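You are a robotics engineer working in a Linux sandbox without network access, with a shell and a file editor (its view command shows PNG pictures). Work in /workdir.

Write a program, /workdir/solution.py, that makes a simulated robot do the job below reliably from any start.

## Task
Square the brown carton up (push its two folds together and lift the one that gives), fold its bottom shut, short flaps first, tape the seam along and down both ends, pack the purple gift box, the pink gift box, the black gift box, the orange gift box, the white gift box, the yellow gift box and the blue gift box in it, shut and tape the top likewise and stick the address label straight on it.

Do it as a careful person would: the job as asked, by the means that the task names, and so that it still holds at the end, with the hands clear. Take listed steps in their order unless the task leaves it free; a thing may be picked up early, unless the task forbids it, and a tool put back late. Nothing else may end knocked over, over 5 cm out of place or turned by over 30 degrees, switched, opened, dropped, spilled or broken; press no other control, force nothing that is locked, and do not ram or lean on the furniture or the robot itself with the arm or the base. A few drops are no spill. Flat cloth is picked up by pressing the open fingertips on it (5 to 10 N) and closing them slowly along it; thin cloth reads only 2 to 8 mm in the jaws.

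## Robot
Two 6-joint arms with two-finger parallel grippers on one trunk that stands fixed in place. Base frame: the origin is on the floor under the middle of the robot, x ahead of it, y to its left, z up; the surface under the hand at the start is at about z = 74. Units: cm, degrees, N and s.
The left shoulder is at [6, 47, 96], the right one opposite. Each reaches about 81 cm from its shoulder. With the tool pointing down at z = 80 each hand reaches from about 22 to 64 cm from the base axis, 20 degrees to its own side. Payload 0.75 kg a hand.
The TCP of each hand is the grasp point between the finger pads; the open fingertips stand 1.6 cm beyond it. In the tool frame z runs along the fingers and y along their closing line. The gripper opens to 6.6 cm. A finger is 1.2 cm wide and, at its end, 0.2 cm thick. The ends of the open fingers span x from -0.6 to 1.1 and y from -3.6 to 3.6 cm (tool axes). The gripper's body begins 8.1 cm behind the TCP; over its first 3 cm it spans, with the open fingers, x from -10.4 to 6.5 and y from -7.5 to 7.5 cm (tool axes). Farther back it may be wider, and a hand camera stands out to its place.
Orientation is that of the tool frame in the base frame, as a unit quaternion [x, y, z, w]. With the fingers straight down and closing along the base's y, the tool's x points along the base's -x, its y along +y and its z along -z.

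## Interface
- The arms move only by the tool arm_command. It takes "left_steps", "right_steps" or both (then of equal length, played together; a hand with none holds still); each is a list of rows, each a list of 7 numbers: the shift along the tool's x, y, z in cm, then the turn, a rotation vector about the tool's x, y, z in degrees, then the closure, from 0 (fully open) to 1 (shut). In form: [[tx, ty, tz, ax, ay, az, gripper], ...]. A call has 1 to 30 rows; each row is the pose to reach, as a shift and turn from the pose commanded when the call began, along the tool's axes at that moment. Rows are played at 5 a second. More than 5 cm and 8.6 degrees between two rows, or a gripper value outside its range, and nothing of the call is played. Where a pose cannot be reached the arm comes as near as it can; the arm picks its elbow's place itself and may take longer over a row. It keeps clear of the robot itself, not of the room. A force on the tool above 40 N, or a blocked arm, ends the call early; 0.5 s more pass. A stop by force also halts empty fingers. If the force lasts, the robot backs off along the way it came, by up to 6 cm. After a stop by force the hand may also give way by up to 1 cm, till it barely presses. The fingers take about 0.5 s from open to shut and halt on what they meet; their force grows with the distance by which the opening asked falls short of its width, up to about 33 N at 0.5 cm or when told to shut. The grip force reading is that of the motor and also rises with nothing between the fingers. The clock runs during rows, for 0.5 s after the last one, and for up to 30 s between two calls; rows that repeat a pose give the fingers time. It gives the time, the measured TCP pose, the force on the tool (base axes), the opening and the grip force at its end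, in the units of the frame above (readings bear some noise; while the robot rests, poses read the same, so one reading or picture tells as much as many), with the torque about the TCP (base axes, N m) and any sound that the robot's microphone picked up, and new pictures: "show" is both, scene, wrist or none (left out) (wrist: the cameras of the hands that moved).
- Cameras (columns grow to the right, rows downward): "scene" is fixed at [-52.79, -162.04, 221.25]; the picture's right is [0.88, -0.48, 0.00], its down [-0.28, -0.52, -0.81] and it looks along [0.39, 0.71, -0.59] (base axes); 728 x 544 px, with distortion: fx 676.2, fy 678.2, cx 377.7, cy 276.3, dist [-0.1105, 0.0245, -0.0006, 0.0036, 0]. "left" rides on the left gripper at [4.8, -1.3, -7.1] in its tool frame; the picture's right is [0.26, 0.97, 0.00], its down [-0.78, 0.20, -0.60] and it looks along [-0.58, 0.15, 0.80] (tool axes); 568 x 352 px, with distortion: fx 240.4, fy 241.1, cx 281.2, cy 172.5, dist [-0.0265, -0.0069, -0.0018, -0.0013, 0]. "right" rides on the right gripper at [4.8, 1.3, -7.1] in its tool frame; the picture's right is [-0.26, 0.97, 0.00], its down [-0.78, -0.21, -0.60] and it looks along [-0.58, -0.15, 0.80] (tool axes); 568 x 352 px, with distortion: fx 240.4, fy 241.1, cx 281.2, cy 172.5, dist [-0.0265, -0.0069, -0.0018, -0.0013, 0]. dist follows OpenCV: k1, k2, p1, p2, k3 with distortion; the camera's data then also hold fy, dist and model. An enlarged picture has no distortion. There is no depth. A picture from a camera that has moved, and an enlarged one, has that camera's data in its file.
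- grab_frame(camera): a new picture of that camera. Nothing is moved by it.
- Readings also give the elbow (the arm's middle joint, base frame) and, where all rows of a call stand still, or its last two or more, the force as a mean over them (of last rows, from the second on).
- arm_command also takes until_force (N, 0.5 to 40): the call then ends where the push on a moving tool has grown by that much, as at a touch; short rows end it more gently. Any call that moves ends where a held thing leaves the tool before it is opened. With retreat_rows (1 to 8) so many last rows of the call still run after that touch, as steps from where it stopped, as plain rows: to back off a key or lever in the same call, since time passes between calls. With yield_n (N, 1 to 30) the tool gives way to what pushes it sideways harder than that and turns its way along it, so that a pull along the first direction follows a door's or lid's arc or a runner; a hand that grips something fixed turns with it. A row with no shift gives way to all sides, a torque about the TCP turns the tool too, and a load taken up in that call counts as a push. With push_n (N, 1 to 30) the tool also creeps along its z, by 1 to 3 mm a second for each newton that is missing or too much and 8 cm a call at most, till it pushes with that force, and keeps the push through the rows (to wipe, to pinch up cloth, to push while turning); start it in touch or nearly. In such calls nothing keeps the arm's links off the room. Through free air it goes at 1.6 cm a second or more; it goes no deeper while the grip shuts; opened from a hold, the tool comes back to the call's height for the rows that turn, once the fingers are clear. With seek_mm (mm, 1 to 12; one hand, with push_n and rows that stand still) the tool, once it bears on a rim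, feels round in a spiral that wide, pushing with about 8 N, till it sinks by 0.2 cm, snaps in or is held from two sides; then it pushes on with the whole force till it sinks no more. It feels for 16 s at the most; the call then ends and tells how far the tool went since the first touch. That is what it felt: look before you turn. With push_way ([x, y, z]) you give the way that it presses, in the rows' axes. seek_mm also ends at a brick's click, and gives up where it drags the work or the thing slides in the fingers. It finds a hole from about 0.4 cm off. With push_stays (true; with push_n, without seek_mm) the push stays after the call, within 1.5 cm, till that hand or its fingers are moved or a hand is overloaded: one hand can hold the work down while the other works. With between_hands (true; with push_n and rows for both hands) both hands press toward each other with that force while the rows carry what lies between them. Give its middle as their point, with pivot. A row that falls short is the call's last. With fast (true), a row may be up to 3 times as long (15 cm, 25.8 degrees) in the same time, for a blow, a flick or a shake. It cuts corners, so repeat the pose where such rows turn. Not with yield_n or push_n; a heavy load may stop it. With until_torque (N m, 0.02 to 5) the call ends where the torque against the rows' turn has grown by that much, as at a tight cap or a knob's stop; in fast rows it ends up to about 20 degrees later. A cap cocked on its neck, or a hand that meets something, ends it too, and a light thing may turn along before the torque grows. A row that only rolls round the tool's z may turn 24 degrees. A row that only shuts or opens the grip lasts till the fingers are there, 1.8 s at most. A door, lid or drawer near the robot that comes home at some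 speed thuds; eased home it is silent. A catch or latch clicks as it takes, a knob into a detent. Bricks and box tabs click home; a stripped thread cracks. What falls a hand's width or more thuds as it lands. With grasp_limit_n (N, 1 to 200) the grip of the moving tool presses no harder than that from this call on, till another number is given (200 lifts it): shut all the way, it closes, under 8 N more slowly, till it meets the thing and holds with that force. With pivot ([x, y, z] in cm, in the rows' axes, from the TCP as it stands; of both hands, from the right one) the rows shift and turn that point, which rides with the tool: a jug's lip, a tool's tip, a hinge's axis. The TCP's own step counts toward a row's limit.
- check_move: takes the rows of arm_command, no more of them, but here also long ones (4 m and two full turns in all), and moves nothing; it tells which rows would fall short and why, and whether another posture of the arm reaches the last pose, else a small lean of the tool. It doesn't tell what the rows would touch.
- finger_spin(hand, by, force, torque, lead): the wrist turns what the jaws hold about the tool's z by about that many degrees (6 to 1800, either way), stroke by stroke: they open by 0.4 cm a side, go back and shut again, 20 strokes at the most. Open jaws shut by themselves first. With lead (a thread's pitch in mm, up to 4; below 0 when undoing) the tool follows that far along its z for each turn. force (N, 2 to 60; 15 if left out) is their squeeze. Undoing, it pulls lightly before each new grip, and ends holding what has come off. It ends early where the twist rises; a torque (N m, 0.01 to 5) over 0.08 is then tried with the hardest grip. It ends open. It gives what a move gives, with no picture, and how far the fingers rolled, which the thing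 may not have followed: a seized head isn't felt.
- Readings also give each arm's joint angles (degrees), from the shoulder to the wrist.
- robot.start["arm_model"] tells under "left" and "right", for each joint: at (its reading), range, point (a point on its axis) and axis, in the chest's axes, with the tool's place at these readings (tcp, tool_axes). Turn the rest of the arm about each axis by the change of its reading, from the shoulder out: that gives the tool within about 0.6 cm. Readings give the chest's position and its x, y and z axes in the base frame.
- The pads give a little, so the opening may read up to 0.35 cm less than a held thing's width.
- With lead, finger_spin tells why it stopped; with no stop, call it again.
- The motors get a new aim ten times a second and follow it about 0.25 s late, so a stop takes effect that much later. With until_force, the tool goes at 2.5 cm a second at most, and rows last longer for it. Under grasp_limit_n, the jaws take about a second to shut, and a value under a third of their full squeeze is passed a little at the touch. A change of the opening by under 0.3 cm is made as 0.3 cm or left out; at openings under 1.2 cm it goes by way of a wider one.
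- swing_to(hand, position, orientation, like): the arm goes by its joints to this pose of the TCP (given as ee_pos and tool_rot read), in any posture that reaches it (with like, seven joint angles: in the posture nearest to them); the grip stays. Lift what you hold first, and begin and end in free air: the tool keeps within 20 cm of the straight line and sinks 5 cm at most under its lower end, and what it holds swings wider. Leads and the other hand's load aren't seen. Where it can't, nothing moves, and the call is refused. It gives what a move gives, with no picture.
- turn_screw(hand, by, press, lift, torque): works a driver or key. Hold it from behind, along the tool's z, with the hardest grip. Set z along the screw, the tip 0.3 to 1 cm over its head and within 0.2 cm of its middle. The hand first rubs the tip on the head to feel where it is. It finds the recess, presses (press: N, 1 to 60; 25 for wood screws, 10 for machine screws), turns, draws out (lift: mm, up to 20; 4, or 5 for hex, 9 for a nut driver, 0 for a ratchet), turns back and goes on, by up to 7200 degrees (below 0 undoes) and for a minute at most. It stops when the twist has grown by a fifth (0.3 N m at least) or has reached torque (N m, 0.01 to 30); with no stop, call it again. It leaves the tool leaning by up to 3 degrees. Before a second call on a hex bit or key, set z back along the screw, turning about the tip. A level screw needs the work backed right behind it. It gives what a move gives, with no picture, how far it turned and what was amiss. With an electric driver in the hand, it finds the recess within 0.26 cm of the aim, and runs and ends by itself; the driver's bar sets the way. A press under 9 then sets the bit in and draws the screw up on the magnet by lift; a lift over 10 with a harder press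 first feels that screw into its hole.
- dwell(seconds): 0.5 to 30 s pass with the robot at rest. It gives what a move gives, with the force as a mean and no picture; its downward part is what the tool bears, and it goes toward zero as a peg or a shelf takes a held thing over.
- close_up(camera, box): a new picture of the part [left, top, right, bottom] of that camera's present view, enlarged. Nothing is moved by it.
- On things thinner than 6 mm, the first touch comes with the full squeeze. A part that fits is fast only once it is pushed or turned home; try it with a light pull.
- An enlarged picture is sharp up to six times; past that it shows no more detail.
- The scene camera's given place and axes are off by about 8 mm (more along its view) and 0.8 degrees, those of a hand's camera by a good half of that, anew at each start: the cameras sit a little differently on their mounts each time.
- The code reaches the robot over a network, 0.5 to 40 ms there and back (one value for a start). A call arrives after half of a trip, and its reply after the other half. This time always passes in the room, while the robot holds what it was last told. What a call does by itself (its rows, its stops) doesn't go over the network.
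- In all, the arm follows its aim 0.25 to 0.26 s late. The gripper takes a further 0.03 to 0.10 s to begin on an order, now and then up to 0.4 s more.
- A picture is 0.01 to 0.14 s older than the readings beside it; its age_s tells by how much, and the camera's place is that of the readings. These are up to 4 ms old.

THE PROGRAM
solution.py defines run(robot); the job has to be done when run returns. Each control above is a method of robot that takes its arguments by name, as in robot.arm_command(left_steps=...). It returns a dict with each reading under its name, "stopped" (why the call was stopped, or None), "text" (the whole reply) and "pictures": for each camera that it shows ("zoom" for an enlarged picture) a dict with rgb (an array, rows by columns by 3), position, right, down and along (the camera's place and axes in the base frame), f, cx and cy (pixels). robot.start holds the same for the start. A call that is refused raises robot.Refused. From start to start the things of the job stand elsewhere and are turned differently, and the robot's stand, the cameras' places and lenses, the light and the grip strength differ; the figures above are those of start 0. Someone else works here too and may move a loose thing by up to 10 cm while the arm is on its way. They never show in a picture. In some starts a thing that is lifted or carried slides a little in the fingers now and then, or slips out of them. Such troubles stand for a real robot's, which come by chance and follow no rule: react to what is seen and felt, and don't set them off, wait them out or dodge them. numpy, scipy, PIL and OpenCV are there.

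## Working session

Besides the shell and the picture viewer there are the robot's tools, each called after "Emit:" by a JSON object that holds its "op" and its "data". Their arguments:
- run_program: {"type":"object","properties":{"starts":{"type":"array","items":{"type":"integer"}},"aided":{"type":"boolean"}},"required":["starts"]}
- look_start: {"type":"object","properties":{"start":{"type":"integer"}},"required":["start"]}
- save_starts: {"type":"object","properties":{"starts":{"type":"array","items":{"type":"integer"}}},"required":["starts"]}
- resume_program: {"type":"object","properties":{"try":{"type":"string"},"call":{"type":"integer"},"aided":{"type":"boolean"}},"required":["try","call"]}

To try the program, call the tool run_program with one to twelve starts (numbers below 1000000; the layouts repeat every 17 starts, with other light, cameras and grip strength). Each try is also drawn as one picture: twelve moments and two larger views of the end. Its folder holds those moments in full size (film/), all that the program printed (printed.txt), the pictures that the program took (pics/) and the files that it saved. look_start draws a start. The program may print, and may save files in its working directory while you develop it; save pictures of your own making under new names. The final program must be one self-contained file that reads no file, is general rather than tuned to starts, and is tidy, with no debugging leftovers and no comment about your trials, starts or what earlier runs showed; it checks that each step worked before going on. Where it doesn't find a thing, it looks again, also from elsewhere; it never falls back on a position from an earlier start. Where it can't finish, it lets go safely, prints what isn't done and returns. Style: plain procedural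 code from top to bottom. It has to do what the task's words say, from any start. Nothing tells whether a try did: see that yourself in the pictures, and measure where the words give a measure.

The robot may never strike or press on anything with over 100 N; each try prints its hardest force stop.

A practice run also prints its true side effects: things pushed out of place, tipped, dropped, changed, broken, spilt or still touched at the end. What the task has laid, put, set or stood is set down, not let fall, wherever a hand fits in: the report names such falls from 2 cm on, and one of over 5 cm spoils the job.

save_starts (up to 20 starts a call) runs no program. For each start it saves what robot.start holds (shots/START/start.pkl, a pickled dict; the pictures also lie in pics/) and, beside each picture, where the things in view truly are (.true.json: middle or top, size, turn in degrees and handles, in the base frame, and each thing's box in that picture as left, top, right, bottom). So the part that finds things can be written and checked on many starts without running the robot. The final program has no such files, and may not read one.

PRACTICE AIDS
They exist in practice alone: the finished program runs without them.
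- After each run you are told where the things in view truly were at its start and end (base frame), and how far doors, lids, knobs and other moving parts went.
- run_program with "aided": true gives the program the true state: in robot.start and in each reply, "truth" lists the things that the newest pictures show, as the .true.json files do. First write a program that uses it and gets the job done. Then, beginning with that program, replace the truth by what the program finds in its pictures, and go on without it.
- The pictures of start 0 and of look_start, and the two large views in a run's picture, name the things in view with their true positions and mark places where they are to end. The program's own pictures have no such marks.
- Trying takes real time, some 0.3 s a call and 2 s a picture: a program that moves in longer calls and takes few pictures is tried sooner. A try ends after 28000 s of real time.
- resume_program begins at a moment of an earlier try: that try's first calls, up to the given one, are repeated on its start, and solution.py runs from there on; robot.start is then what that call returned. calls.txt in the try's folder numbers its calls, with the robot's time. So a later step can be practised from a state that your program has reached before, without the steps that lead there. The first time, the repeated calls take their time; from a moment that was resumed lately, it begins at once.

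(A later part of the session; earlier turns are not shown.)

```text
truly, at the start (base frame, cm): brown carton middle [35.3, 12.4, 74.2], turned -95.0 degrees; purple gift box middle [32.6, 39.8, 75.9], turned -39.0 degrees; brown carton inside top [30.8, 12.8, 82.8], turned -95.0 degrees; pink gift box middle [49.6, 48.6, 75.9], turned 112.0 degrees; black gift box middle [41.4, 31.1, 75.9], turned -146.0 degrees; orange gift box middle [26.4, 31.0, 75.9], turned -63.0 degrees; white gift box middle [37.0, -37.5, 75.9], turned 162.0 degrees; yellow gift box middle [53.9, -1.4, 75.9], turned -42.0 degrees; blue gift box middle [61.2, -40.1, 75.9], turned -97.0 degrees; address label middle [54.3, 33.0, 81.5], turned -81.0 degrees; brown carton back bottom flap middle [24.6, -3.7, 75.2], turned to 0.0 degrees (shut 90.0, open 0.0); brown carton back wall middle [33.9, -4.5, 75.2], turned to 178.0 degrees (shut 90.0, open 0.0); label feeder middle [56.8, 33.4, 77.7], turned -81.0 degrees; brown carton back top flap middle [43.3, -5.3, 75.2], turned to 0.0 degrees (shut 90.0, open 0.0); brown carton front bottom flap middle [25.9, 13.2, 74.2], turned to 0.0 degrees (shut 90.0, open 0.0); brown carton left bottom flap middle [26.6, 16.7, 74.9], turned to 0.0 degrees (shut 90.0, open 0.0)
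truly, at the end (base frame, cm): brown carton middle [44.6, 3.8, 79.2], turned -48.0 degrees; address label middle [40.8, 0.5, 84.5], turned -138.0 degrees; label feeder middle [56.8, 33.4, 77.7], turned -81.0 degrees; red tape gun middle [41.0, -24.4, 76.9], turned -6.0 degrees; brown carton back wall middle [32.1, -8.2, 79.2], turned to 92.3 degrees (shut 90.0, open 0.0); brown carton back top flap middle [35.3, -5.4, 84.3], turned to 90.2 degrees (shut 90.0, open 0.0); red spring middle [31.7, -57.0, 75.0], turned -90.0 degrees; brown carton right top flap middle [43.5, -8.2, 83.0], turned to 102.2 degrees (shut 90.0, open 0.0); brown carton right wall middle [46.5, -11.3, 79.2], turned to 87.7 degrees (shut 90.0, open 0.0); tall bronze bearing middle [41.2, -57.0, 75.3], turned -90.0 degrees; red spring middle [31.7, -62.2, 75.0], turned -20.0 degrees; brown carton front top flap middle [41.4, 1.0, 84.3], turned to 90.2 degrees (shut 90.0, open 0.0); brown carton left top flap middle [33.2, 3.8, 83.9], turned to 89.9 degrees (shut 90.0, open 0.0); brown carton left wall middle [30.2, 6.9, 79.2], turned to 87.7 degrees (shut 90.0, open 0.0); low brass bearing middle [41.2, -63.0, 74.8], turned -87.0 degrees; red spring middle [31.7, -67.4, 75.0], turned 50.0 degrees
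truly, parts that move: brown carton back bottom flap turns from 90 (shut) to 0 (open) degrees: 0 at the start, -4.2 to 90.6 on the way, 90.1 at the end; brown carton back wall turns from 90 (shut) to 0 (open) degrees: 178 at the start, 45 to 178 on the way, 92.3 at the end; brown carton back top flap turns from 90 (shut) to 0 (open) degrees: 0 at the start, -80.2 to 90.6 on the way, 90.2 at the end; brown carton front bottom flap turns from 90 (shut) to 0 (open) degrees: 0 at the start, -1.4 to 90.6 on the way, 90 at the end; brown carton left bottom flap turns from 90 (shut) to 0 (open) degrees: 0 at the start, 0 to 162.2 on the way, 89.7 at the end; brown carton left wall turns from 90 (shut) to 0 (open) degrees: 2 at the start, 2 to 135 on the way, 87.7 at the end; brown carton left top flap turns from 90 (shut) to 0 (open) degrees: 0 at the start, 0 to 100.1 on the way, 89.9 at the end; brown carton front top flap turns from 90 (shut) to 0 (open) degrees: 0 at the start, -78.5 to 90.3 on the way, 90.2 at the end

start 456: the program ran to its end; ended at 948 s after 643 calls; force stops 0; side effects: none; picture: runs/167_start456/film.png
truly, at the start (base frame, cm): brown carton middle [45.9, 2.7, 74.2], turned -89.0 degrees; purple gift box middle [57.9, 40.5, 75.9], turned -136.0 degrees; brown carton inside top [41.4, 2.6, 82.8], turned -89.0 degrees; pink gift box middle [43.4, 30.6, 75.9], turned -79.0 degrees; black gift box middle [35.3, 38.9, 75.9], turned 1.0 degrees; orange gift box middle [43.5, 44.0, 75.9], turned 94.0 degrees; white gift box middle [33.0, -46.1, 75.9], turned 173.0 degrees; yellow gift box middle [46.2, -47.7, 75.9], turned 86.0 degrees; blue gift box middle [57.9, -45.5, 75.9], turned 121.0 degrees; address label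 middle [62.5, 25.3, 81.5], turned -79.0 degrees; brown carton left bottom flap middle [36.9, 6.1, 74.9], turned to 0.0 degrees (shut 90.0, open 0.0); brown carton left wall middle [45.9, 6.2, 74.9], turned to 2.0 degrees (shut 90.0, open 0.0); brown carton back bottom flap middle [36.8, -14.4, 75.2], turned to 0.0 degrees (shut 90.0, open 0.0); brown carton front bottom flap middle [36.5, 2.5, 74.2], turned to 0.0 degrees (shut 90.0, open 0.0); brown carton back wall middle [46.2, -14.3, 75.2], turned to 178.0 degrees (shut 90.0, open 0.0); brown carton left top flap middle [54.8, 6.3, 74.9], turned to 0.0 degrees (shut 90.0, open 0.0)
truly, at the end (base frame, cm): brown carton middle [44.2, 3.3, 79.2], turned -50.0 degrees; address label middle [40.9, 0.1, 84.5], turned -140.0 degrees; brown carton left top flap middle [32.8, 3.5, 83.9], turned to 89.9 degrees (shut 90.0, open 0.0); brown carton left wall middle [29.9, 6.6, 79.2], turned to 87.7 degrees (shut 90.0, open 0.0); brown carton front top flap middle [40.9, 0.5, 84.3], turned to 90.2 degrees (shut 90.0, open 0.0); brown carton back wall middle [31.4, -8.5, 79.2], turned to 92.3 degrees (shut 90.0, open 0.0); brown carton back top flap middle [34.7, -5.7, 84.3], turned to 90.2 degrees (shut 90.0, open 0.0); red tape gun middle [48.1, -33.2, 76.9], turned -2.0 degrees; brown carton right top flap middle [42.9, -8.8, 83.0], turned to 101.8 degrees (shut 90.0, open 0.0); brown carton right wall middle [45.7, -11.9, 79.2], turned to 87.7 degrees (shut 90.0, open 0.0); label feeder middle [65.1, 25.8, 77.7], turned -79.0 degrees; red spring middle [36.7, -62.0, 75.0], turned -90.0 degrees; tall bronze bearing middle [46.2, -62.0, 75.3], turned -90.0 degrees; red spring middle [36.7, -67.2, 75.0], turned -20.0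 degrees
truly, parts that move: brown carton left bottom flap turns from 90 (shut) to 0 (open) degrees: 0 at the start, 0 to 162.4 on the way, 89.7 at the end; brown carton left wall turns from 90 (shut) to 0 (open) degrees: 2 at the start, 2 to 135 on the way, 87.7 at the end; brown carton back bottom flap turns from 90 (shut) to 0 (open) degrees: 0 at the start, -4.6 to 90.6 on the way, 90 at the end; brown carton front bottom flap turns from 90 (shut) to 0 (open) degrees: 0 at the start, -1.5 to 90.6 on the way, 90 at the end; brown carton back wall turns from 90 (shut) to 0 (open) degrees: 178 at the start, 45 to 178 on the way, 92.3 at the end; brown carton left top flap turns from 90 (shut) to 0 (open) degrees: 0 at the start, 0 to 100.2 on the way, 89.9 at the end; brown carton back top flap turns from 90 (shut) to 0 (open) degrees: 0 at the start, -81.2 to 90.6 on the way, 90.2 at the end; brown carton front top flap turns from 90 (shut) to 0 (open) degrees: 0 at the start, -79 to 90.3 on the way, 90.2 at the end

start 457: the program ran to its end; ended at 1041 s after 703 calls; force stops 0; side effects: none; picture: runs/167_start457/film.png
truly, at the start (base frame, cm): purple gift box middle [44.2, 43.7, 75.9], turned 147.0 degrees; brown carton inside top [36.7, 9.8, 82.8], turned -62.0 degrees; pink gift box middle [31.4, 39.9, 75.9], turned -76.0 degrees; black gift box middle [35.4, 30.9, 75.9], turned 38.0 degrees; orange gift box middle [43.5, 31.7, 75.9], turned -176.0 degrees; white gift box middle [56.0, -49.5, 75.9], turned 161.0 degrees; yellow gift box middle [36.6, -50.0, 75.9], turned 69.0 degrees; blue gift box middle [75.6, -32.7, 75.9], turned -15.0 degrees; address label middle [61.0, 25.4, 81.5], turned -52.0 degrees; brown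 carton back bottom flap middle [40.2, -7.6, 75.2], turned to 0.0 degrees (shut 90.0, open 0.0); brown carton right bottom flap middle [42.2, -10.5, 74.5], turned to -0.0 degrees (shut 90.0, open 0.0); brown carton back wall middle [48.5, -3.3, 75.2], turned to 178.0 degrees (shut 90.0, open 0.0); brown carton right wall middle [50.1, -6.4, 74.5], turned to 2.0 degrees (shut 90.0, open 0.0); brown carton front bottom flap middle [32.3, 7.5, 74.2], turned to 0.0 degrees (shut 90.0, open 0.0); brown carton left bottom flap middle [31.1, 10.8, 74.9], turned to 0.0 degrees (shut 90.0, open 0.0); brown carton left wall middle [39.0, 14.9, 74.9], turned to 2.0 degrees (shut 90.0, open 0.0)
truly, at the end (base frame, cm): brown carton middle [43.2, 4.9, 79.2], turned -45.0 degrees; address label middle [39.9, 1.2, 84.5], turned -134.0 degrees; brown carton left top flap middle [31.9, 4.1, 83.9], turned to 89.9 degrees (shut 90.0, open 0.0); brown carton front top flap middle [40.2, 1.8, 84.3], turned to 90.2 degrees (shut 90.0, open 0.0); brown carton left wall middle [28.7, 7.0, 79.2], turned to 87.7 degrees (shut 90.0, open 0.0); brown carton back top flap middle [34.5, -4.8, 84.3], turned to 90.1 degrees (shut 90.0, open 0.0); label feeder middle [63.1, 27.0, 77.7], turned -52.0 degrees; brown carton right top flap middle [42.9, -7.2, 83.0], turned to 102.6 degrees (shut 90.0, open 0.0); brown carton back wall middle [31.5, -7.9, 79.2], turned to 92.3 degrees (shut 90.0, open 0.0); red tape gun middle [46.0, -30.8, 76.9], turned -22.0 degrees; brown carton right wall middle [46.0, -10.1, 79.2], turned to 87.7 degrees (shut 90.0, open 0.0)
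truly, parts that move: brown carton back bottom flap turns from 90 (shut) to 0 (open) degrees: 0 at the start, -4.2 to 90.5 on the way, 90 at the end; brown carton right bottom flap turns from 90 (shut) to 0 (open) degrees: -0 at the start, -0 to 163.7 on the way, 89.7 at the end; brown carton back wall turns from 90 (shut) to 0 (open) degrees: 178 at the start, 45 to 178 on the way, 92.3 at the end; brown carton right wall turns from 90 (shut) to 0 (open) degrees: 2 at the start, 2 to 135 on the way, 87.7 at the end; brown carton front bottom flap turns from 90 (shut) to 0 (open) degrees: 0 at the start, -1.5 to 90.5 on the way, 90 at the end; brown carton left bottom flap turns from 90 (shut) to 0 (open) degrees: 0 at the start, 0 to 163 on the way, 89.7 at the end; brown carton left wall turns from 90 (shut) to 0 (open) degrees: 2 at the start, 2 to 135 on the way, 87.7 at the end; brown carton left top flap turns from 90 (shut) to 0 (open) degrees: 0 at the start, 0 to 100.2 on the way, 89.9 at the end

start 458: the program ran to its end; ended at 982 s after 659 calls; force stops 0; side effects: none; picture: runs/167_start458/film.png
truly, at the start (base frame, cm): purple gift box middle [33.9, 35.4, 75.9], turned 133.0 degrees; brown carton inside top [37.3, 14.7, 82.8], turned -99.0 degrees; pink gift box middle [23.8, 7.2, 75.9], turned -96.0 degrees; black gift box middle [44.5, 51.4, 75.9], turned -22.0 degrees; orange gift box middle [29.5, 48.3, 75.9], turned -25.0 degrees; white gift box middle [72.1, -32.2, 75.9], turned 28.0 degrees; yellow gift box middle [51.0, -40.5, 75.9], turned 69.0 degrees; blue gift box middle [61.6, -37.9, 75.9], turned 155.0 degrees; address label middle [62.4, 30.8, 81.5], turned -97.0 degrees; brown carton back wall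 middle [39.0, -2.8, 75.2], turned to 178.0 degrees (shut 90.0, open 0.0); brown carton back bottom flap middle [29.7, -1.2, 75.2], turned to 0.0 degrees (shut 90.0, open 0.0); brown carton right bottom flap middle [29.5, -4.8, 74.5], turned to -0.0 degrees (shut 90.0, open 0.0); brown carton back top flap middle [48.2, -4.3, 75.2], turned to 0.0 degrees (shut 90.0, open 0.0); red tape gun middle [37.6, -24.3, 76.9], turned -1.0 degrees; brown carton left bottom flap middle [33.4, 18.9, 74.9], turned to 0.0 degrees (shut 90.0, open 0.0); brown carton front bottom flap middle [32.5, 15.5, 74.2], turned to 0.0 degrees (shut 90.0, open 0.0)
truly, at the end (base frame, cm): brown carton middle [43.6, 4.6, 79.2], turned -46.0 degrees; address label middle [40.4, 1.1, 84.5], turned -136.0 degrees; brown carton left top flap middle [32.2, 4.2, 83.9], turned to 89.9 degrees (shut 90.0, open 0.0); brown carton left wall middle [29.1, 7.2, 79.2], turned to 87.7 degrees (shut 90.0, open 0.0); brown carton front top flap middle [40.4, 1.6, 84.3], turned to 90.1 degrees (shut 90.0, open 0.0); red tape gun middle [39.2, -24.2, 76.9], turned -1.0 degrees; brown carton back wall middle [31.5, -7.9, 79.2], turned to 92.3 degrees (shut 90.0, open 0.0); brown carton back top flap middle [34.6, -4.9, 84.3], turned to 90.1 degrees (shut 90.0, open 0.0); brown carton right top flap middle [42.9, -7.5, 83.0], turned to 102.2 degrees (shut 90.0, open 0.0); red spring middle [31.7, -57.0, 75.0], turned -90.0 degrees; brown carton right wall middle [45.9, -10.5, 79.2], turned to 87.7 degrees (shut 90.0, open 0.0); label feeder middle [65.0, 30.4, 77.7], turned -97.0 degrees; tall bronze bearing middle [41.2, -57.0, 75.3], turned -90.0 degrees; red spring middle [31.7, -62.2, 75.0], turned -20.0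 degrees; low brass bearing middle [41.2, -63.0, 74.8], turned -87.0 degrees; dark bearing cap middle [52.7, -57.5, 74.9], turned -87.0 degrees
truly, parts that move: brown carton back wall turns from 90 (shut) to 0 (open) degrees: 178 at the start, 45 to 178 on the way, 92.3 at the end; brown carton back bottom flap turns from 90 (shut) to 0 (open) degrees: 0 at the start, -3.8 to 90.6 on the way, 90 at the end; brown carton right bottom flap turns from 90 (shut) to 0 (open) degrees: -0 at the start, -0 to 163.3 on the way, 89.7 at the end; brown carton back top flap turns from 90 (shut) to 0 (open) degrees: 0 at the start, -79.8 to 90.6 on the way, 90.1 at the end; brown carton left bottom flap turns from 90 (shut) to 0 (open) degrees: 0 at the start, 0 to 162.2 on the way, 89.7 at the end; brown carton front bottom flap turns from 90 (shut) to 0 (open) degrees: 0 at the start, -1.5 to 90.6 on the way, 90 at the end; brown carton left wall turns from 90 (shut) to 0 (open) degrees: 2 at the start, 2 to 135 on the way, 87.7 at the end; brown carton left top flap turns from 90 (shut) to 0 (open) degrees: 0 at the start, 0 to 100.1 on the way, 89.9 at the end

start 459: the program ran to its end; ended at 945 s after 652 calls; force stops 0; side effects: none; picture: runs/167_start459/film.png
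truly, at the start (base frame, cm): purple gift box middle [23.3, 26.1, 75.9], turned -62.0 degrees; brown carton inside top [29.6, 1.6, 82.8], turned -77.0 degrees; pink gift box middle [35.6, 21.8, 75.9], turned -55.0 degrees; black gift box middle [25.1, 36.5, 75.9], turned -173.0 degrees; orange gift box middle [33.1, 44.6, 75.9], turned 172.0 degrees; white gift box middle [57.9, -38.8, 75.9], turned 178.0 degrees; yellow gift box middle [51.6, -47.1, 75.9], turned 105.0 degrees; blue gift box middle [41.3, -46.8, 75.9], turned -99.0 degrees; address label middle [48.1, 31.1, 81.5], turned -94.0 degrees; brown carton back wall middle [37.9, -13.9, 75.2], turned to 178.0 degrees (shut 90.0, open 0.0); brown carton back bottom flap middle [28.7, -16.0, 75.2], turned to 0.0 degrees (shut 90.0, open 0.0); brown carton back top flap middle [47.0, -11.7, 75.2], turned to 0.0 degrees (shut 90.0, open 0.0); brown carton front bottom flap middle [24.8, 0.5, 74.2], turned to 0.0 degrees (shut 90.0, open 0.0); brown carton left wall middle [33.2, 6.1, 74.9], turned to 2.0 degrees (shut 90.0, open 0.0); brown carton left bottom flap middle [24.4, 4.0, 74.9], turned to 0.0 degrees (shut 90.0, open 0.0); brown carton front top flap middle [43.1, 4.8, 74.2], turned to 0.0 degrees (shut 90.0, open 0.0)
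truly, at the end (base frame, cm): brown carton middle [44.9, 4.5, 79.2], turned -48.0 degrees; address label middle [41.2, 1.1, 84.5], turned -138.0 degrees; red tape gun middle [35.2, -33.5, 76.9], turned -7.0 degrees; label feeder middle [50.7, 30.8, 77.7], turned -94.0 degrees; brown carton left top flap middle [33.5, 4.3, 83.9], turned to 89.9 degrees (shut 90.0, open 0.0); brown carton left wall middle [30.5, 7.4, 79.2], turned to 87.7 degrees (shut 90.0, open 0.0); brown carton front top flap middle [41.7, 1.6, 84.3], turned to 90.2 degrees (shut 90.0, open 0.0); brown carton back wall middle [32.5, -7.7, 79.2], turned to 92.3 degrees (shut 90.0, open 0.0); brown carton back top flap middle [35.7, -4.8, 84.3], turned to 90.2 degrees (shut 90.0, open 0.0); brown carton right top flap middle [43.9, -7.6, 83.1], turned to 101.6 degrees (shut 90.0, open 0.0); brown carton right wall middle [46.9, -10.6, 79.2], turned to 87.7 degrees (shut 90.0, open 0.0); red spring middle [26.7, -62.0, 75.0], turned -90.0 degrees; tall bronze bearing middle [36.2, -62.0, 75.3], turned -90.0 degrees; red spring middle [26.7, -67.2, 75.0], turned -20.0 degrees; low brass bearing middle [36.2, -68.0, 74.8], turned -87.0 degrees
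truly, parts that move: brown carton back wall turns from 90 (shut) to 0 (open) degrees: 178 at the start, 45 to 178 on the way, 92.3 at the end; brown carton back bottom flap turns from 90 (shut) to 0 (open) degrees: 0 at the start, -6.2 to 90.6 on the way, 90.1 at the end; brown carton back top flap turns from 90 (shut) to 0 (open) degrees: 0 at the start, -79.6 to 90.6 on the way, 90.2 at the end; brown carton front bottom flap turns from 90 (shut) to 0 (open) degrees: 0 at the start, -1 to 90.6 on the way, 90 at the end; brown carton left wall turns from 90 (shut) to 0 (open) degrees: 2 at the start, 2 to 135 on the way, 87.7 at the end; brown carton left bottom flap turns from 90 (shut) to 0 (open) degrees: 0 at the start, 0 to 162.7 on the way, 89.7 at the end; brown carton front top flap turns from 90 (shut) to 0 (open) degrees: 0 at the start, -79.6 to 90.3 on the way, 90.2 at the end; brown carton left top flap turns from 90 (shut) to 0 (open) degrees: 0 at the start, 0 to 100 on the way, 89.9 at the end

start 460: the program ran to its end; ended at 938 s after 622 calls; force stops 0; side effects: none; picture: runs/167_start460/film.png
truly, at the start (base frame, cm): brown carton middle [40.5, 0.0, 74.2], turned -88.0 degrees; purple gift box middle [39.5, 37.2, 75.9], turned 177.0 degrees; brown carton inside top [36.1, -0.2, 82.8], turned -88.0 degrees; pink gift box middle [30.2, 45.6, 75.9], turned 7.0 degrees; black gift box middle [40.0, 18.0, 75.9], turned -179.0 degrees; orange gift box middle [39.1, 26.9, 75.9], turned -58.0 degrees; white gift box middle [36.0, -53.7, 75.9], turned 112.0 degrees; yellow gift box middle [46.6, -52.8, 75.9], turned 26.0 degrees; blue gift box middle [65.2, -34.3, 75.9], turned 8.0 degrees; address label middle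 [58.0, 26.2, 81.5], turned -123.0 degrees; brown carton back bottom flap middle [31.7, -17.3, 75.2], turned to 0.0 degrees (shut 90.0, open 0.0); brown carton back wall middle [41.1, -17.0, 75.2], turned to 178.0 degrees (shut 90.0, open 0.0); brown carton right bottom flap middle [32.3, -20.8, 74.5], turned to -0.0 degrees (shut 90.0, open 0.0); brown carton right wall middle [41.2, -20.5, 74.5], turned to 2.0 degrees (shut 90.0, open 0.0); brown carton front bottom flap middle [31.2, -0.3, 74.2], turned to 0.0 degrees (shut 90.0, open 0.0); brown carton left bottom flap middle [31.4, 3.2, 74.9], turned to 0.0 degrees (shut 90.0, open 0.0)
truly, at the end (base frame, cm): brown carton middle [43.4, 3.1, 79.2], turned -50.0 degrees; address label middle [40.0, -0.1, 84.5], turned -139.0 degrees; brown carton left top flap middle [32.0, 3.3, 83.9], turned to 90.0 degrees (shut 90.0, open 0.0); brown carton left wall middle [29.1, 6.5, 79.2], turned to 87.7 degrees (shut 90.0, open 0.0); brown carton front top flap middle [40.1, 0.3, 84.3], turned to 90.2 degrees (shut 90.0, open 0.0); label feeder middle [60.2, 24.8, 77.7], turned -123.0 degrees; brown carton back top flap middle [33.9, -5.9, 84.3], turned to 90.1 degrees (shut 90.0, open 0.0); brown carton right top flap middle [42.0, -9.0, 83.0], turned to 102.7 degrees (shut 90.0, open 0.0); red tape gun middle [42.3, -39.5, 76.9], turned 8.0 degrees; brown carton back wall middle [30.6, -8.6, 79.2], turned to 92.3 degrees (shut 90.0, open 0.0); brown carton back bottom flap middle [33.9, -5.9, 74.2], turned to 90.0 degrees (shut 90.0, open 0.0); brown carton right wall middle [44.9, -12.1, 79.2], turned to 87.7 degrees (shut 90.0, open 0.0)
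truly, parts that move: brown carton back bottom flap turns from 90 (shut) to 0 (open) degrees: 0 at the start, -4.8 to 90.5 on the way, 90 at the end; brown carton back wall turns from 90 (shut) to 0 (open) degrees: 178 at the start, 45 to 178 on the way, 92.3 at the end; brown carton right bottom flap turns from 90 (shut) to 0 (open) degrees: -0 at the start, -0 to 163.4 on the way, 89.7 at the end; brown carton right wall turns from 90 (shut) to 0 (open) degrees: 2 at the start, 2 to 135 on the way, 87.7 at the end; brown carton front bottom flap turns from 90 (shut) to 0 (open) degrees: 0 at the start, -1.5 to 90.5 on the way, 90 at the end; brown carton left bottom flap turns from 90 (shut) to 0 (open) degrees: 0 at the start, 0 to 162.6 on the way, 89.7 at the end; brown carton left wall turns from 90 (shut) to 0 (open) degrees: 2 at the start, 2 to 135 on the way, 87.7 at the end; brown carton left top flap turns from 90 (shut) to 0 (open) degrees: 0 at the start, 0 to 100.1 on the way, 90 at the end

start 461: the program ran to its end; ended at 993 s after 678 calls; force stops 1, the hardest at 40 N; side effects: none; picture: runs/167_start461/film.png
truly, at the start (base frame, cm): brown carton middle [35.0, 10.5, 74.2], turned -87.0 degrees; purple gift box middle [31.8, 29.1, 75.9], turned -179.0 degrees; brown carton inside top [30.6, 10.3, 82.8], turned -87.0 degrees; pink gift box middle [31.4, 37.3, 75.9], turned -99.0 degrees; black gift box middle [55.4, 19.6, 75.9], turned -118.0 degrees; orange gift box middle [27.0, 49.0, 75.9], turned -161.0 degrees; white gift box middle [31.1, -44.7, 75.9], turned 70.0 degrees; yellow gift box middle [57.7, -18.4, 75.9], turned -91.0 degrees; blue gift box middle [53.0, -41.2, 75.9], turned -175.0 degrees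; address label middle [44.8, 34.6, 81.5], turned -102.0 degrees; brown carton back wall middle [35.8, -6.5, 75.2], turned to 178.0 degrees (shut 90.0, open 0.0); brown carton right wall middle [36.0, -10.0, 74.5], turned to 2.0 degrees (shut 90.0, open 0.0); brown carton back bottom flap middle [26.5, -6.9, 75.2], turned to 0.0 degrees (shut 90.0, open 0.0); brown carton right bottom flap middle [27.0, -10.4, 74.5], turned to -0.0 degrees (shut 90.0, open 0.0); brown carton back top flap middle [45.2, -6.0, 75.2], turned to 0.0 degrees (shut 90.0, open 0.0); brown carton right top flap middle [45.0, -9.5, 74.5], turned to -0.0 degrees (shut 90.0, open 0.0)
truly, at the end (base frame, cm): brown carton middle [41.9, 1.9, 79.2], turned -50.0 degrees; address label middle [38.0, -1.3, 84.5], turned -141.0 degrees; label feeder middle [47.4, 34.0, 77.7], turned -102.0 degrees; brown carton left top flap middle [30.5, 2.3, 83.9], turned to 89.9 degrees (shut 90.0, open 0.0); red spring middle [31.7, -57.0, 75.0], turned -90.0 degrees; brown carton left wall middle [27.6, 5.5, 79.2], turned to 87.7 degrees (shut 90.0, open 0.0); brown carton front top flap middle [38.5, -0.8, 84.3], turned to 90.1 degrees (shut 90.0, open 0.0); tall bronze bearing middle [41.2, -57.0, 75.3], turned -90.0 degrees; red spring middle [31.7, -62.2, 75.0], turned -20.0 degrees; red tape gun middle [47.0, -30.1, 76.9], turned 1.0 degrees; low brass bearing middle [41.2, -63.0, 74.8], turned -87.0 degrees; red spring middle [31.7, -67.4, 75.0], turned 50.0 degrees; brown carton back top flap middle [32.2, -6.9, 84.3], turned to 90.1 degrees (shut 90.0, open 0.0); dark bearing cap middle [52.7, -57.5, 74.9], turned -87.0 degrees; brown carton right top flap middle [40.4, -10.1, 83.0], turned to 102.4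 degrees (shut 90.0, open 0.0); dark bearing cap middle [41.2, -69.0, 74.9], turned -84.0 degrees
truly, parts that move: brown carton back wall turns from 90 (shut) to 0 (open) degrees: 178 at the start, 45 to 178 on the way, 92.3 at the end; brown carton right wall turns from 90 (shut) to 0 (open) degrees: 2 at the start, 2 to 135 on the way, 87.7 at the end; brown carton back bottom flap turns from 90 (shut) to 0 (open) degrees: 0 at the start, -4.1 to 90.6 on the way, 90 at the end; brown carton right bottom flap turns from 90 (shut) to 0 (open) degrees: -0 at the start, -0 to 163.2 on the way, 89.7 at the end; brown carton back top flap turns from 90 (shut) to 0 (open) degrees: 0 at the start, -77.7 to 90.6 on the way, 90.1 at the end; brown carton right top flap turns from 90 (shut) to 0 (open) degrees: -0 at the start, -0 to 168.4 on the way, 102.4 at the end; brown carton left wall turns from 90 (shut) to 0 (open) degrees: 2 at the start, 2 to 135 on the way, 87.7 at the end; brown carton left top flap turns from 90 (shut) to 0 (open) degrees: 0 at the start, 0 to 100 on the way, 89.9 at the end

start 462: the program ran to its end; ended at 935 s after 648 calls; force stops 0; side effects: none; picture: runs/167_start462/film.png
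truly, at the start (base frame, cm): brown carton middle [44.7, 7.5, 74.2], turned -90.0 degrees; purple gift box middle [29.1, 28.2, 75.9], turned 43.0 degrees; brown carton inside top [40.2, 7.5, 82.8], turned -90.0 degrees; pink gift box middle [43.8, 35.4, 75.9], turned 57.0 degrees; black gift box middle [47.3, 26.9, 75.9], turned 132.0 degrees; orange gift box middle [38.2, 45.4, 75.9], turned -161.0 degrees; white gift box middle [40.8, -47.3, 75.9], turned -148.0 degrees; yellow gift box middle [50.3, -52.8, 75.9], turned 74.0 degrees; blue gift box middle [66.9, -32.2, 75.9], turned 7.0 degrees; address label middle [56.2, 31.0, 81.5], turned -90.0 degrees; brown carton left bottom flap middle [35.7, 11.0, 74.9], turned to 0.0 degrees (shut 90.0, open 0.0); brown carton left wall middle [44.7, 11.0, 74.9], turned to 2.0 degrees (shut 90.0, open 0.0); brown carton front bottom flap middle [35.3, 7.5, 74.2], turned to 0.0 degrees (shut 90.0, open 0.0); brown carton back bottom flap middle [35.3, -9.5, 75.2], turned to 0.0 degrees (shut 90.0, open 0.0); brown carton right bottom flap middle [35.7, -13.0, 74.5], turned to -0.0 degrees (shut 90.0, open 0.0); brown carton left top flap middle [53.7, 11.0, 74.9], turned to 0.0 degrees (shut 90.0, open 0.0)
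truly, at the end (base frame, cm): brown carton middle [43.9, 3.9, 79.2], turned -47.0 degrees; address label middle [40.3, 0.5, 84.5], turned -138.0 degrees; brown carton front top flap middle [40.7, 1.0, 84.3], turned to 90.2 degrees (shut 90.0, open 0.0); label feeder middle [58.8, 31.0, 77.7], turned -90.0 degrees; brown carton back wall middle [31.6, -8.3, 79.2], turned to 92.2 degrees (shut 90.0, open 0.0); brown carton back top flap middle [34.7, -5.4, 84.3], turned to 90.1 degrees (shut 90.0, open 0.0); red tape gun middle [46.6, -32.3, 76.9], turned 3.0 degrees; brown carton right top flap middle [43.0, -8.2, 83.0], turned to 102.1 degrees (shut 90.0, open 0.0); brown carton right wall middle [46.0, -11.2, 79.2], turned to 87.8 degrees (shut 90.0, open 0.0); brown carton back bottom flap middle [34.7, -5.4, 74.2], turned to 90.0 degrees (shut 90.0, open 0.0); brown carton right bottom flap middle [42.9, -8.1, 74.5], turned to 89.7 degrees (shut 90.0, open 0.0); red spring middle [36.7, -62.0, 75.0], turned -90.0 degrees; tall bronze bearing middle [46.2, -62.0, 75.3], turned -90.0 degrees; red spring middle [36.7, -67.2, 75.0], turned -20.0 degrees
truly, parts that move: brown carton left bottom flap turns from 90 (shut) to 0 (open) degrees: 0 at the start, 0 to 163.1 on the way, 89.7 at the end; brown carton left wall turns from 90 (shut) to 0 (open) degrees: 2 at the start, 2 to 135 on the way, 87.8 at the end; brown carton front bottom flap turns from 90 (shut) to 0 (open) degrees: 0 at the start, 0 to 90.5 on the way, 90 at the end; brown carton back bottom flap turns from 90 (shut) to 0 (open) degrees: 0 at the start, -5.1 to 90.5 on the way, 90 at the end; brown carton right bottom flap turns from 90 (shut) to 0 (open) degrees: -0 at the start, -0 to 163.2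 on the way, 89.7 at the end; brown carton left top flap turns from 90 (shut) to 0 (open) degrees: 0 at the start, 0 to 100 on the way, 89.9 at the end; brown carton front top flap turns from 90 (shut) to 0 (open) degrees: 0 at the start, -78 to 90.3 on the way, 90.2 at the end; brown carton back wall turns from 90 (shut) to 0 (open) degrees: 178 at the start, 45 to 178 on the way, 92.2 at the end

start 463: the program ran to its end; ended at 950 s after 643 calls; force stops 0; side effects: none; picture: runs/167_start463/film.png
truly, at the start (base frame, cm): brown carton middle [49.7, 2.5, 74.2], turned -90.0 degrees; purple gift box middle [34.4, 19.1, 75.9], turned -100.0 degrees; brown carton inside top [45.2, 2.5, 82.8], turned -90.0 degrees; pink gift box middle [53.7, 35.1, 75.9], turned -176.0 degrees; black gift box middle [50.8, 21.8, 75.9], turned -122.0 degrees; orange gift box middle [42.2, 23.1, 75.9], turned -117.0 degrees; white gift box middle [42.0, -54.1, 75.9], turned 75.0 degrees; yellow gift box middle [56.1, -57.3, 75.9], turned -148.0 degrees; blue gift box middle [68.8, -55.2, 75.9], turned 67.0 degrees; address label middle [61.2, 26.0, 81.5], turned -90.0 degrees; brown carton back bottom flap middle [40.3, -14.5, 75.2], turned to 0.0 degrees (shut 90.0, open 0.0); brown carton back wall middle [49.7, -14.5, 75.2], turned to 178.0 degrees (shut 90.0, open 0.0); brown carton left bottom flap middle [40.7, 6.0, 74.9], turned to 0.0 degrees (shut 90.0, open 0.0); brown carton back top flap middle [59.1, -14.5, 75.2], turned to 0.0 degrees (shut 90.0, open 0.0); brown carton front bottom flap middle [40.3, 2.5, 74.2], turned to 0.0 degrees (shut 90.0, open 0.0); red tape gun middle [50.5, -37.6, 76.9], turned 2.0 degrees
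truly, at the end (base frame, cm): brown carton middle [45.2, 3.2, 79.2], turned -48.0 degrees; address label middle [41.5, -0.1, 84.5], turned -138.0 degrees; brown carton left top flap middle [33.8, 3.1, 83.9], turned to 89.9 degrees (shut 90.0, open 0.0); brown carton left wall middle [30.7, 6.2, 79.2], turned to 87.7 degrees (shut 90.0, open 0.0); brown carton front top flap middle [42.0, 0.3, 84.3], turned to 90.2 degrees (shut 90.0, open 0.0); brown carton back wall middle [32.7, -8.9, 79.2], turned to 92.3 degrees (shut 90.0, open 0.0); brown carton back top flap middle [35.9, -6.0, 84.3], turned to 90.1 degrees (shut 90.0, open 0.0); brown carton left bottom flap middle [33.8, 3.1, 74.5], turned to 89.7 degrees (shut 90.0, open 0.0); brown carton right top flap middle [44.2, -8.8, 82.9], turned to 103.1 degrees (shut 90.0, open 0.0); label feeder middle [63.8, 26.0, 77.7], turned -90.0 degrees; brown carton right wall middle [47.1, -11.9, 79.2], turned to 87.7 degrees (shut 90.0, open 0.0); red tape gun middle [51.8, -37.4, 76.9], turned 3.0 degrees
truly, parts that move: brown carton back bottom flap turns from 90 (shut) to 0 (open) degrees: 0 at the start, -4.4 to 90.6 on the way, 90.1 at the end; brown carton back wall turns from 90 (shut) to 0 (open) degrees: 178 at the start, 45 to 178 on the way, 92.3 at the end; brown carton left bottom flap turns from 90 (shut) to 0 (open) degrees: 0 at the start, -0.1 to 162.2 on the way, 89.7 at the end; brown carton back top flap turns from 90 (shut) to 0 (open) degrees: 0 at the start, -81.5 to 90.6 on the way, 90.1 at the end; brown carton front bottom flap turns from 90 (shut) to 0 (open) degrees: 0 at the start, -1.5 to 90.6 on the way, 90 at the end; brown carton left wall turns from 90 (shut) to 0 (open) degrees: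 2 at the start, 2 to 135 on the way, 87.7 at the end; brown carton left top flap turns from 90 (shut) to 0 (open) degrees: 0 at the start, 0 to 100.1 on the way, 89.9 at the end; brown carton front top flap turns from 90 (shut) to 0 (open) degrees: 0 at the start, -79.1 to 90.3 on the way, 90.2 at the end
```

```bash
cd /workdir; cmp solution.py final_v167.py && echo same; wc -c runs/167_start*/printed.txt; python3 w/endviews2.py 167; cp w/m.png w/ends167.png; python3 - <<'EOF'
import glob,cv2,numpy as np
ims=[]
for d in sorted(glob.glob('/workdir/runs/167_start*')):
    f=sorted(glob.glob(d+'/film/*.png'))[-1]; im=cv2.imread(f); h,w=im.shape[:2]
    im=im[int(h*.18):int(h*.8),int(w*.3):int(w*.9)].copy(); im=cv2.resize(im,(436,337)); cv2.putText(im,d[-3:],(4,18),0,0.7,(0,255,0),2); ims.append(im)
cv2.imwrite('/workdir/w/last167.png',np.vstack([np.hstack(ims[k:k+4]) for k in range(0,12,4)]))
EOF
```

```text
same
0 runs/167_start452/printed.txt
0 runs/167_start453/printed.txt
0 runs/167_start454/printed.txt
0 runs/167_start455/printed.txt
0 runs/167_start456/printed.txt
0 runs/167_start457/printed.txt
0 runs/167_start458/printed.txt
0 runs/167_start459/printed.txt
0 runs/167_start460/printed.txt
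0 runs/167_start461/printed.txt
0 runs/167_start462/printed.txt
0 runs/167_start463/printed.txt
0 total
```

View /workdir/w/ends167.png

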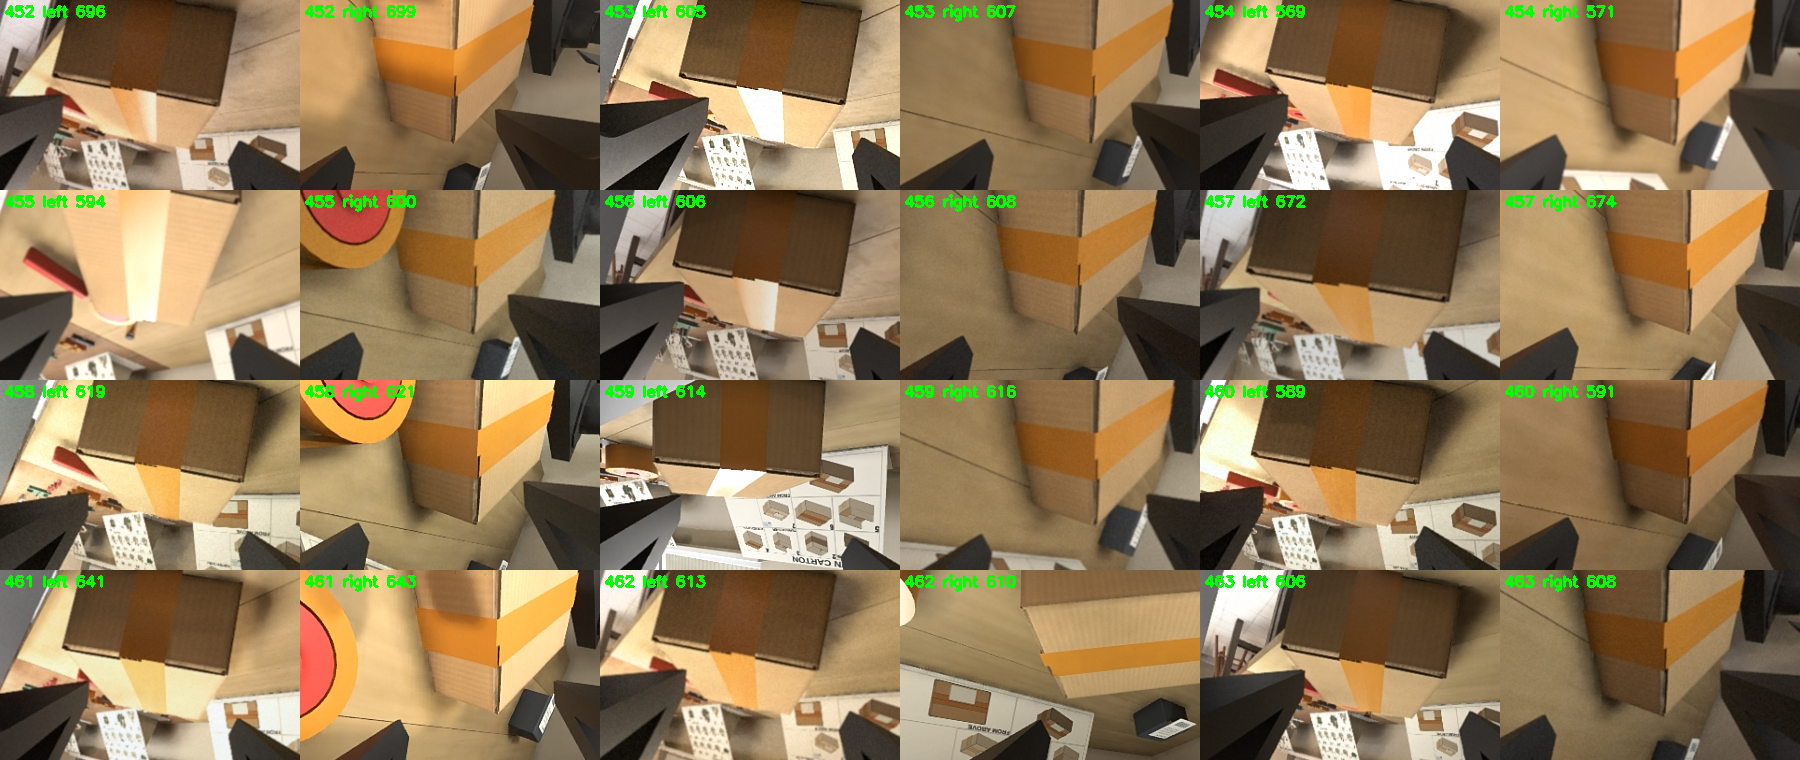

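View /workdir/w/last167.png

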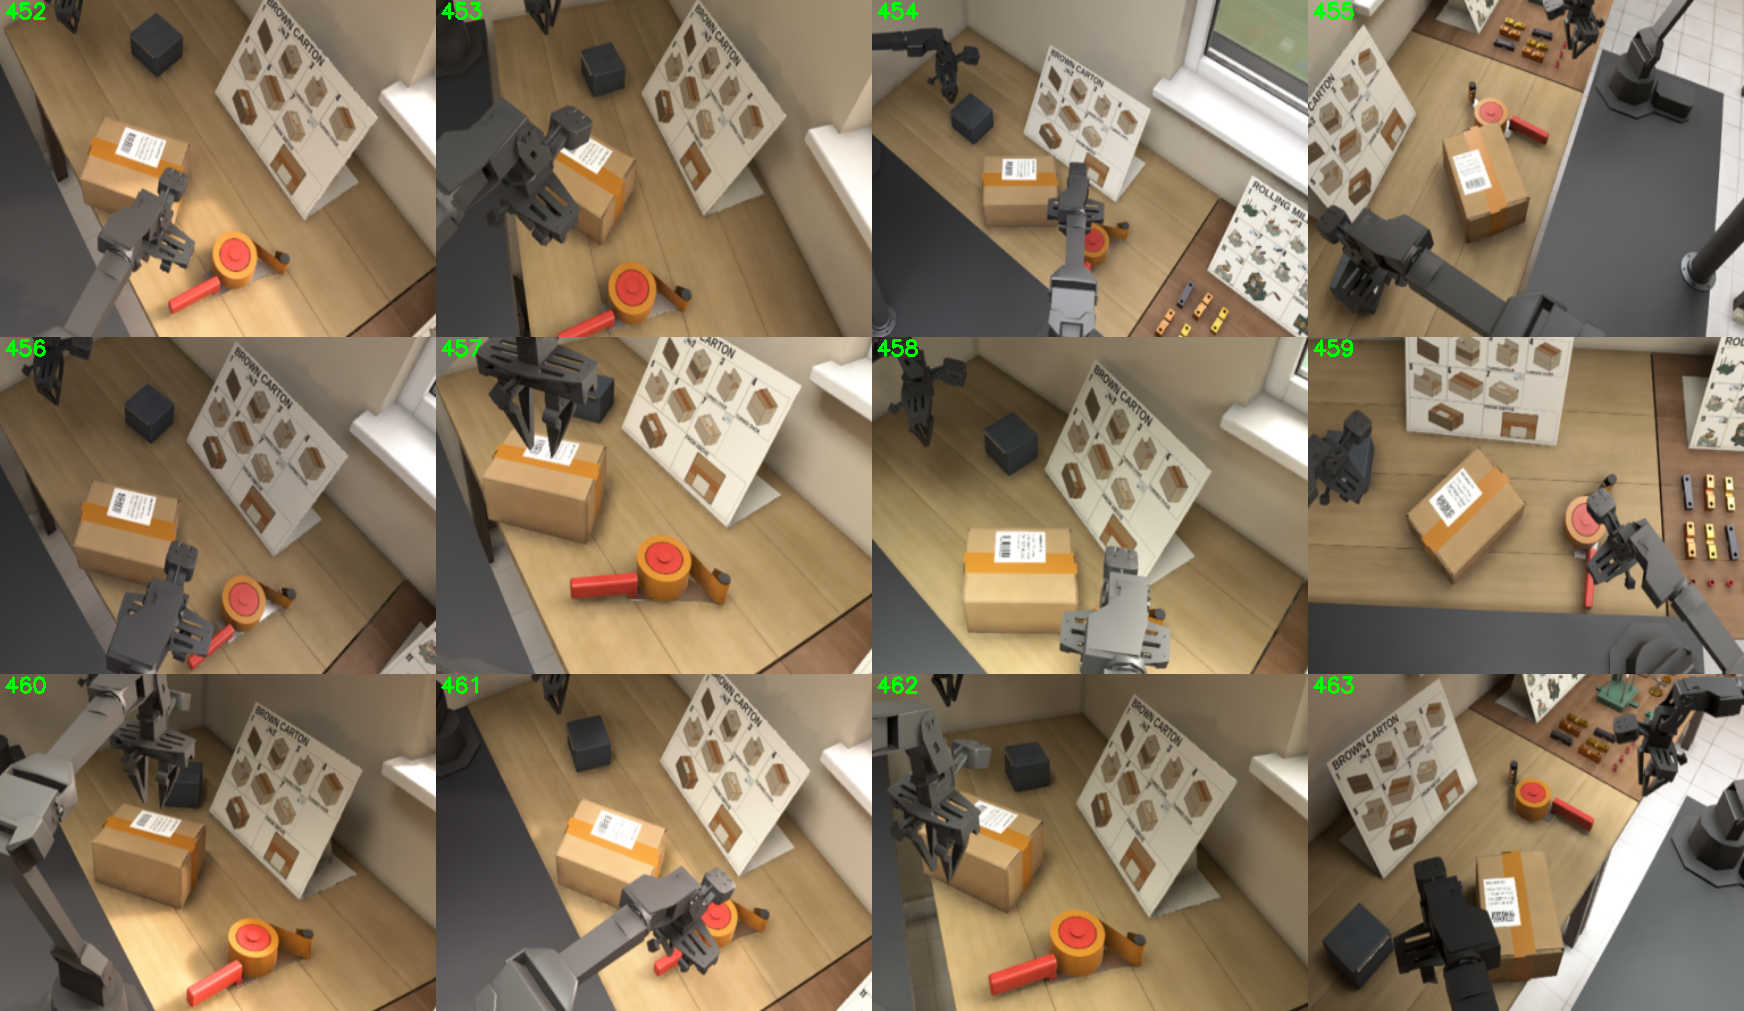

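```bash
cd /workdir && cat > w/phases.py <<'EOF'
"""counts, from the pictures' names and calls, what was repeated in a final-build batch"""
import sys,glob,os,re,difflib
def seq(d):
    L=[l.split() for l in open(d+'/calls.txt') if re.match(r'\d+ ',l)]
    return L
code=dict(arm_command='a',swing_to='s',grab_frame='G',close_up='Z',dwell='D')
for d in sorted(glob.glob('runs/%s_start*'%sys.argv[1])):
    L=seq(d); s=''.join(code.get(l[3],'?') for l in L)
    dw=[i for i,c in enumerate(s) if c=='D']
    marks=[0]+dw+[len(s)]
    print(d[-3:], 'dwells',len(dw), 'pics per part', [(s[a:b].count('G'),s[a:b].count('Z')) for a,b in zip(marks,marks[1:])], dw)
EOF
python3 w/phases.py 167; echo; python3 w/phases.py 166 | cut -c1-90; python3 w/phases.py 164 | grep -E "^43[5-9]" | cut -c1-90; head -3 runs/167_start461/calls.txt; grep -i -n "stop\|force" runs/167_start461/calls.txt | head
```

```text
452 dwells 4 pics per part [(33, 5), (4, 2), (34, 24), (32, 9), (23, 19)] [137, 168, 365, 533]
453 dwells 4 pics per part [(27, 6), (4, 2), (21, 15), (32, 9), (23, 19)] [115, 147, 283, 453]
454 dwells 4 pics per part [(23, 4), (4, 2), (21, 15), (32, 9), (22, 18)] [84, 115, 254, 419]
455 dwells 4 pics per part [(27, 4), (4, 2), (20, 15), (32, 9), (21, 18)] [103, 133, 279, 444]
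456 dwells 4 pics per part [(25, 5), (4, 2), (21, 15), (32, 9), (23, 19)] [103, 133, 274, 443]
457 dwells 4 pics per part [(33, 7), (4, 2), (21, 15), (40, 11), (22, 18)] [139, 169, 310, 514]
458 dwells 4 pics per part [(23, 4), (6, 3), (22, 16), (32, 9), (23, 19)] [86, 130, 280, 450]
459 dwells 4 pics per part [(25, 5), (4, 2), (22, 16), (32, 9), (24, 19)] [105, 135, 287, 453]
460 dwells 4 pics per part [(25, 5), (4, 2), (21, 15), (32, 9), (22, 18)] [98, 127, 266, 431]
461 dwells 5 pics per part [(27, 4), (6, 3), (2, 1), (21, 15), (32, 9), (25, 20)] [102, 148, 161, 304, 475]
462 dwells 4 pics per part [(25, 5), (6, 3), (20, 15), (34, 9), (21, 18)] [102, 145, 284, 459]
463 dwells 4 pics per part [(27, 4), (4, 2), (21, 15), (32, 9), (22, 18)] [110, 139, 279, 450]

440 dwells 4 pics per part [(31, 6), (4, 2), (21, 15), (39, 10), (22, 18)] [127, 157, 303,
441 dwells 4 pics per part [(23, 4), (4, 2), (32, 22), (49, 13), (23, 19)] [83, 113, 312, 
442 dwells 4 pics per part [(25, 5), (4, 2), (21, 15), (32, 9), (22, 18)] [103, 134, 272, 
443 dwells 4 pics per part [(29, 5), (4, 2), (21, 16), (32, 9), (22, 18)] [115, 145, 286, 
444 dwells 4 pics per part [(29, 5), (4, 2), (21, 15), (32, 9), (22, 18)] [115, 147, 293, 
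445 dwells 4 pics per part [(23, 4), (8, 4), (22, 16), (32, 9), (50, 35)] [89, 138, 285, 4
446 dwells 4 pics per part [(27, 4), (4, 2), (21, 15), (32, 9), (22, 18)] [105, 135, 275, 
447 dwells 4 pics per part [(24, 5), (4, 2), (21, 15), (34, 10), (22, 18)] [94, 124, 265, 
448 dwells 4 pics per part [(25, 5), (6, 3), (22, 16), (34, 10), (23, 19)] [106, 150, 295,
449 dwells 4 pics per part [(23, 4), (4, 2), (21, 15), (32, 9), (22, 18)] [85, 116, 253, 4
450 dwells 4 pics per part [(25, 5), (4, 2), (20, 15), (32, 9), (22, 18)] [101, 131, 273, 
451 dwells 4 pics per part [(29, 5), (4, 2), (20, 15), (34, 10), (22, 18)] [114, 144, 282,
435 dwells 4 pics per part [(33, 5), (4, 2), (21, 15), (32, 9), (22, 17)] [139, 170, 308, 
436 dwells 4 pics per part [(25, 5), (4, 2), (22, 16), (35, 11), (22, 17)] [103, 134, 278,
437 dwells 4 pics per part [(23, 4), (4, 2), (21, 15), (32, 9), (22, 17)] [84, 115, 251, 4
438 dwells 4 pics per part [(27, 4), (4, 2), (22, 15), (34, 10), (22, 17)] [101, 132, 279,
439 dwells 4 pics per part [(25, 5), (6, 3), (21, 15), (32, 9), (22, 17)] [104, 146, 283, 
1 1.1 s swing_to
2 3.4 s swing_to
3 3.4 s grab_frame
```

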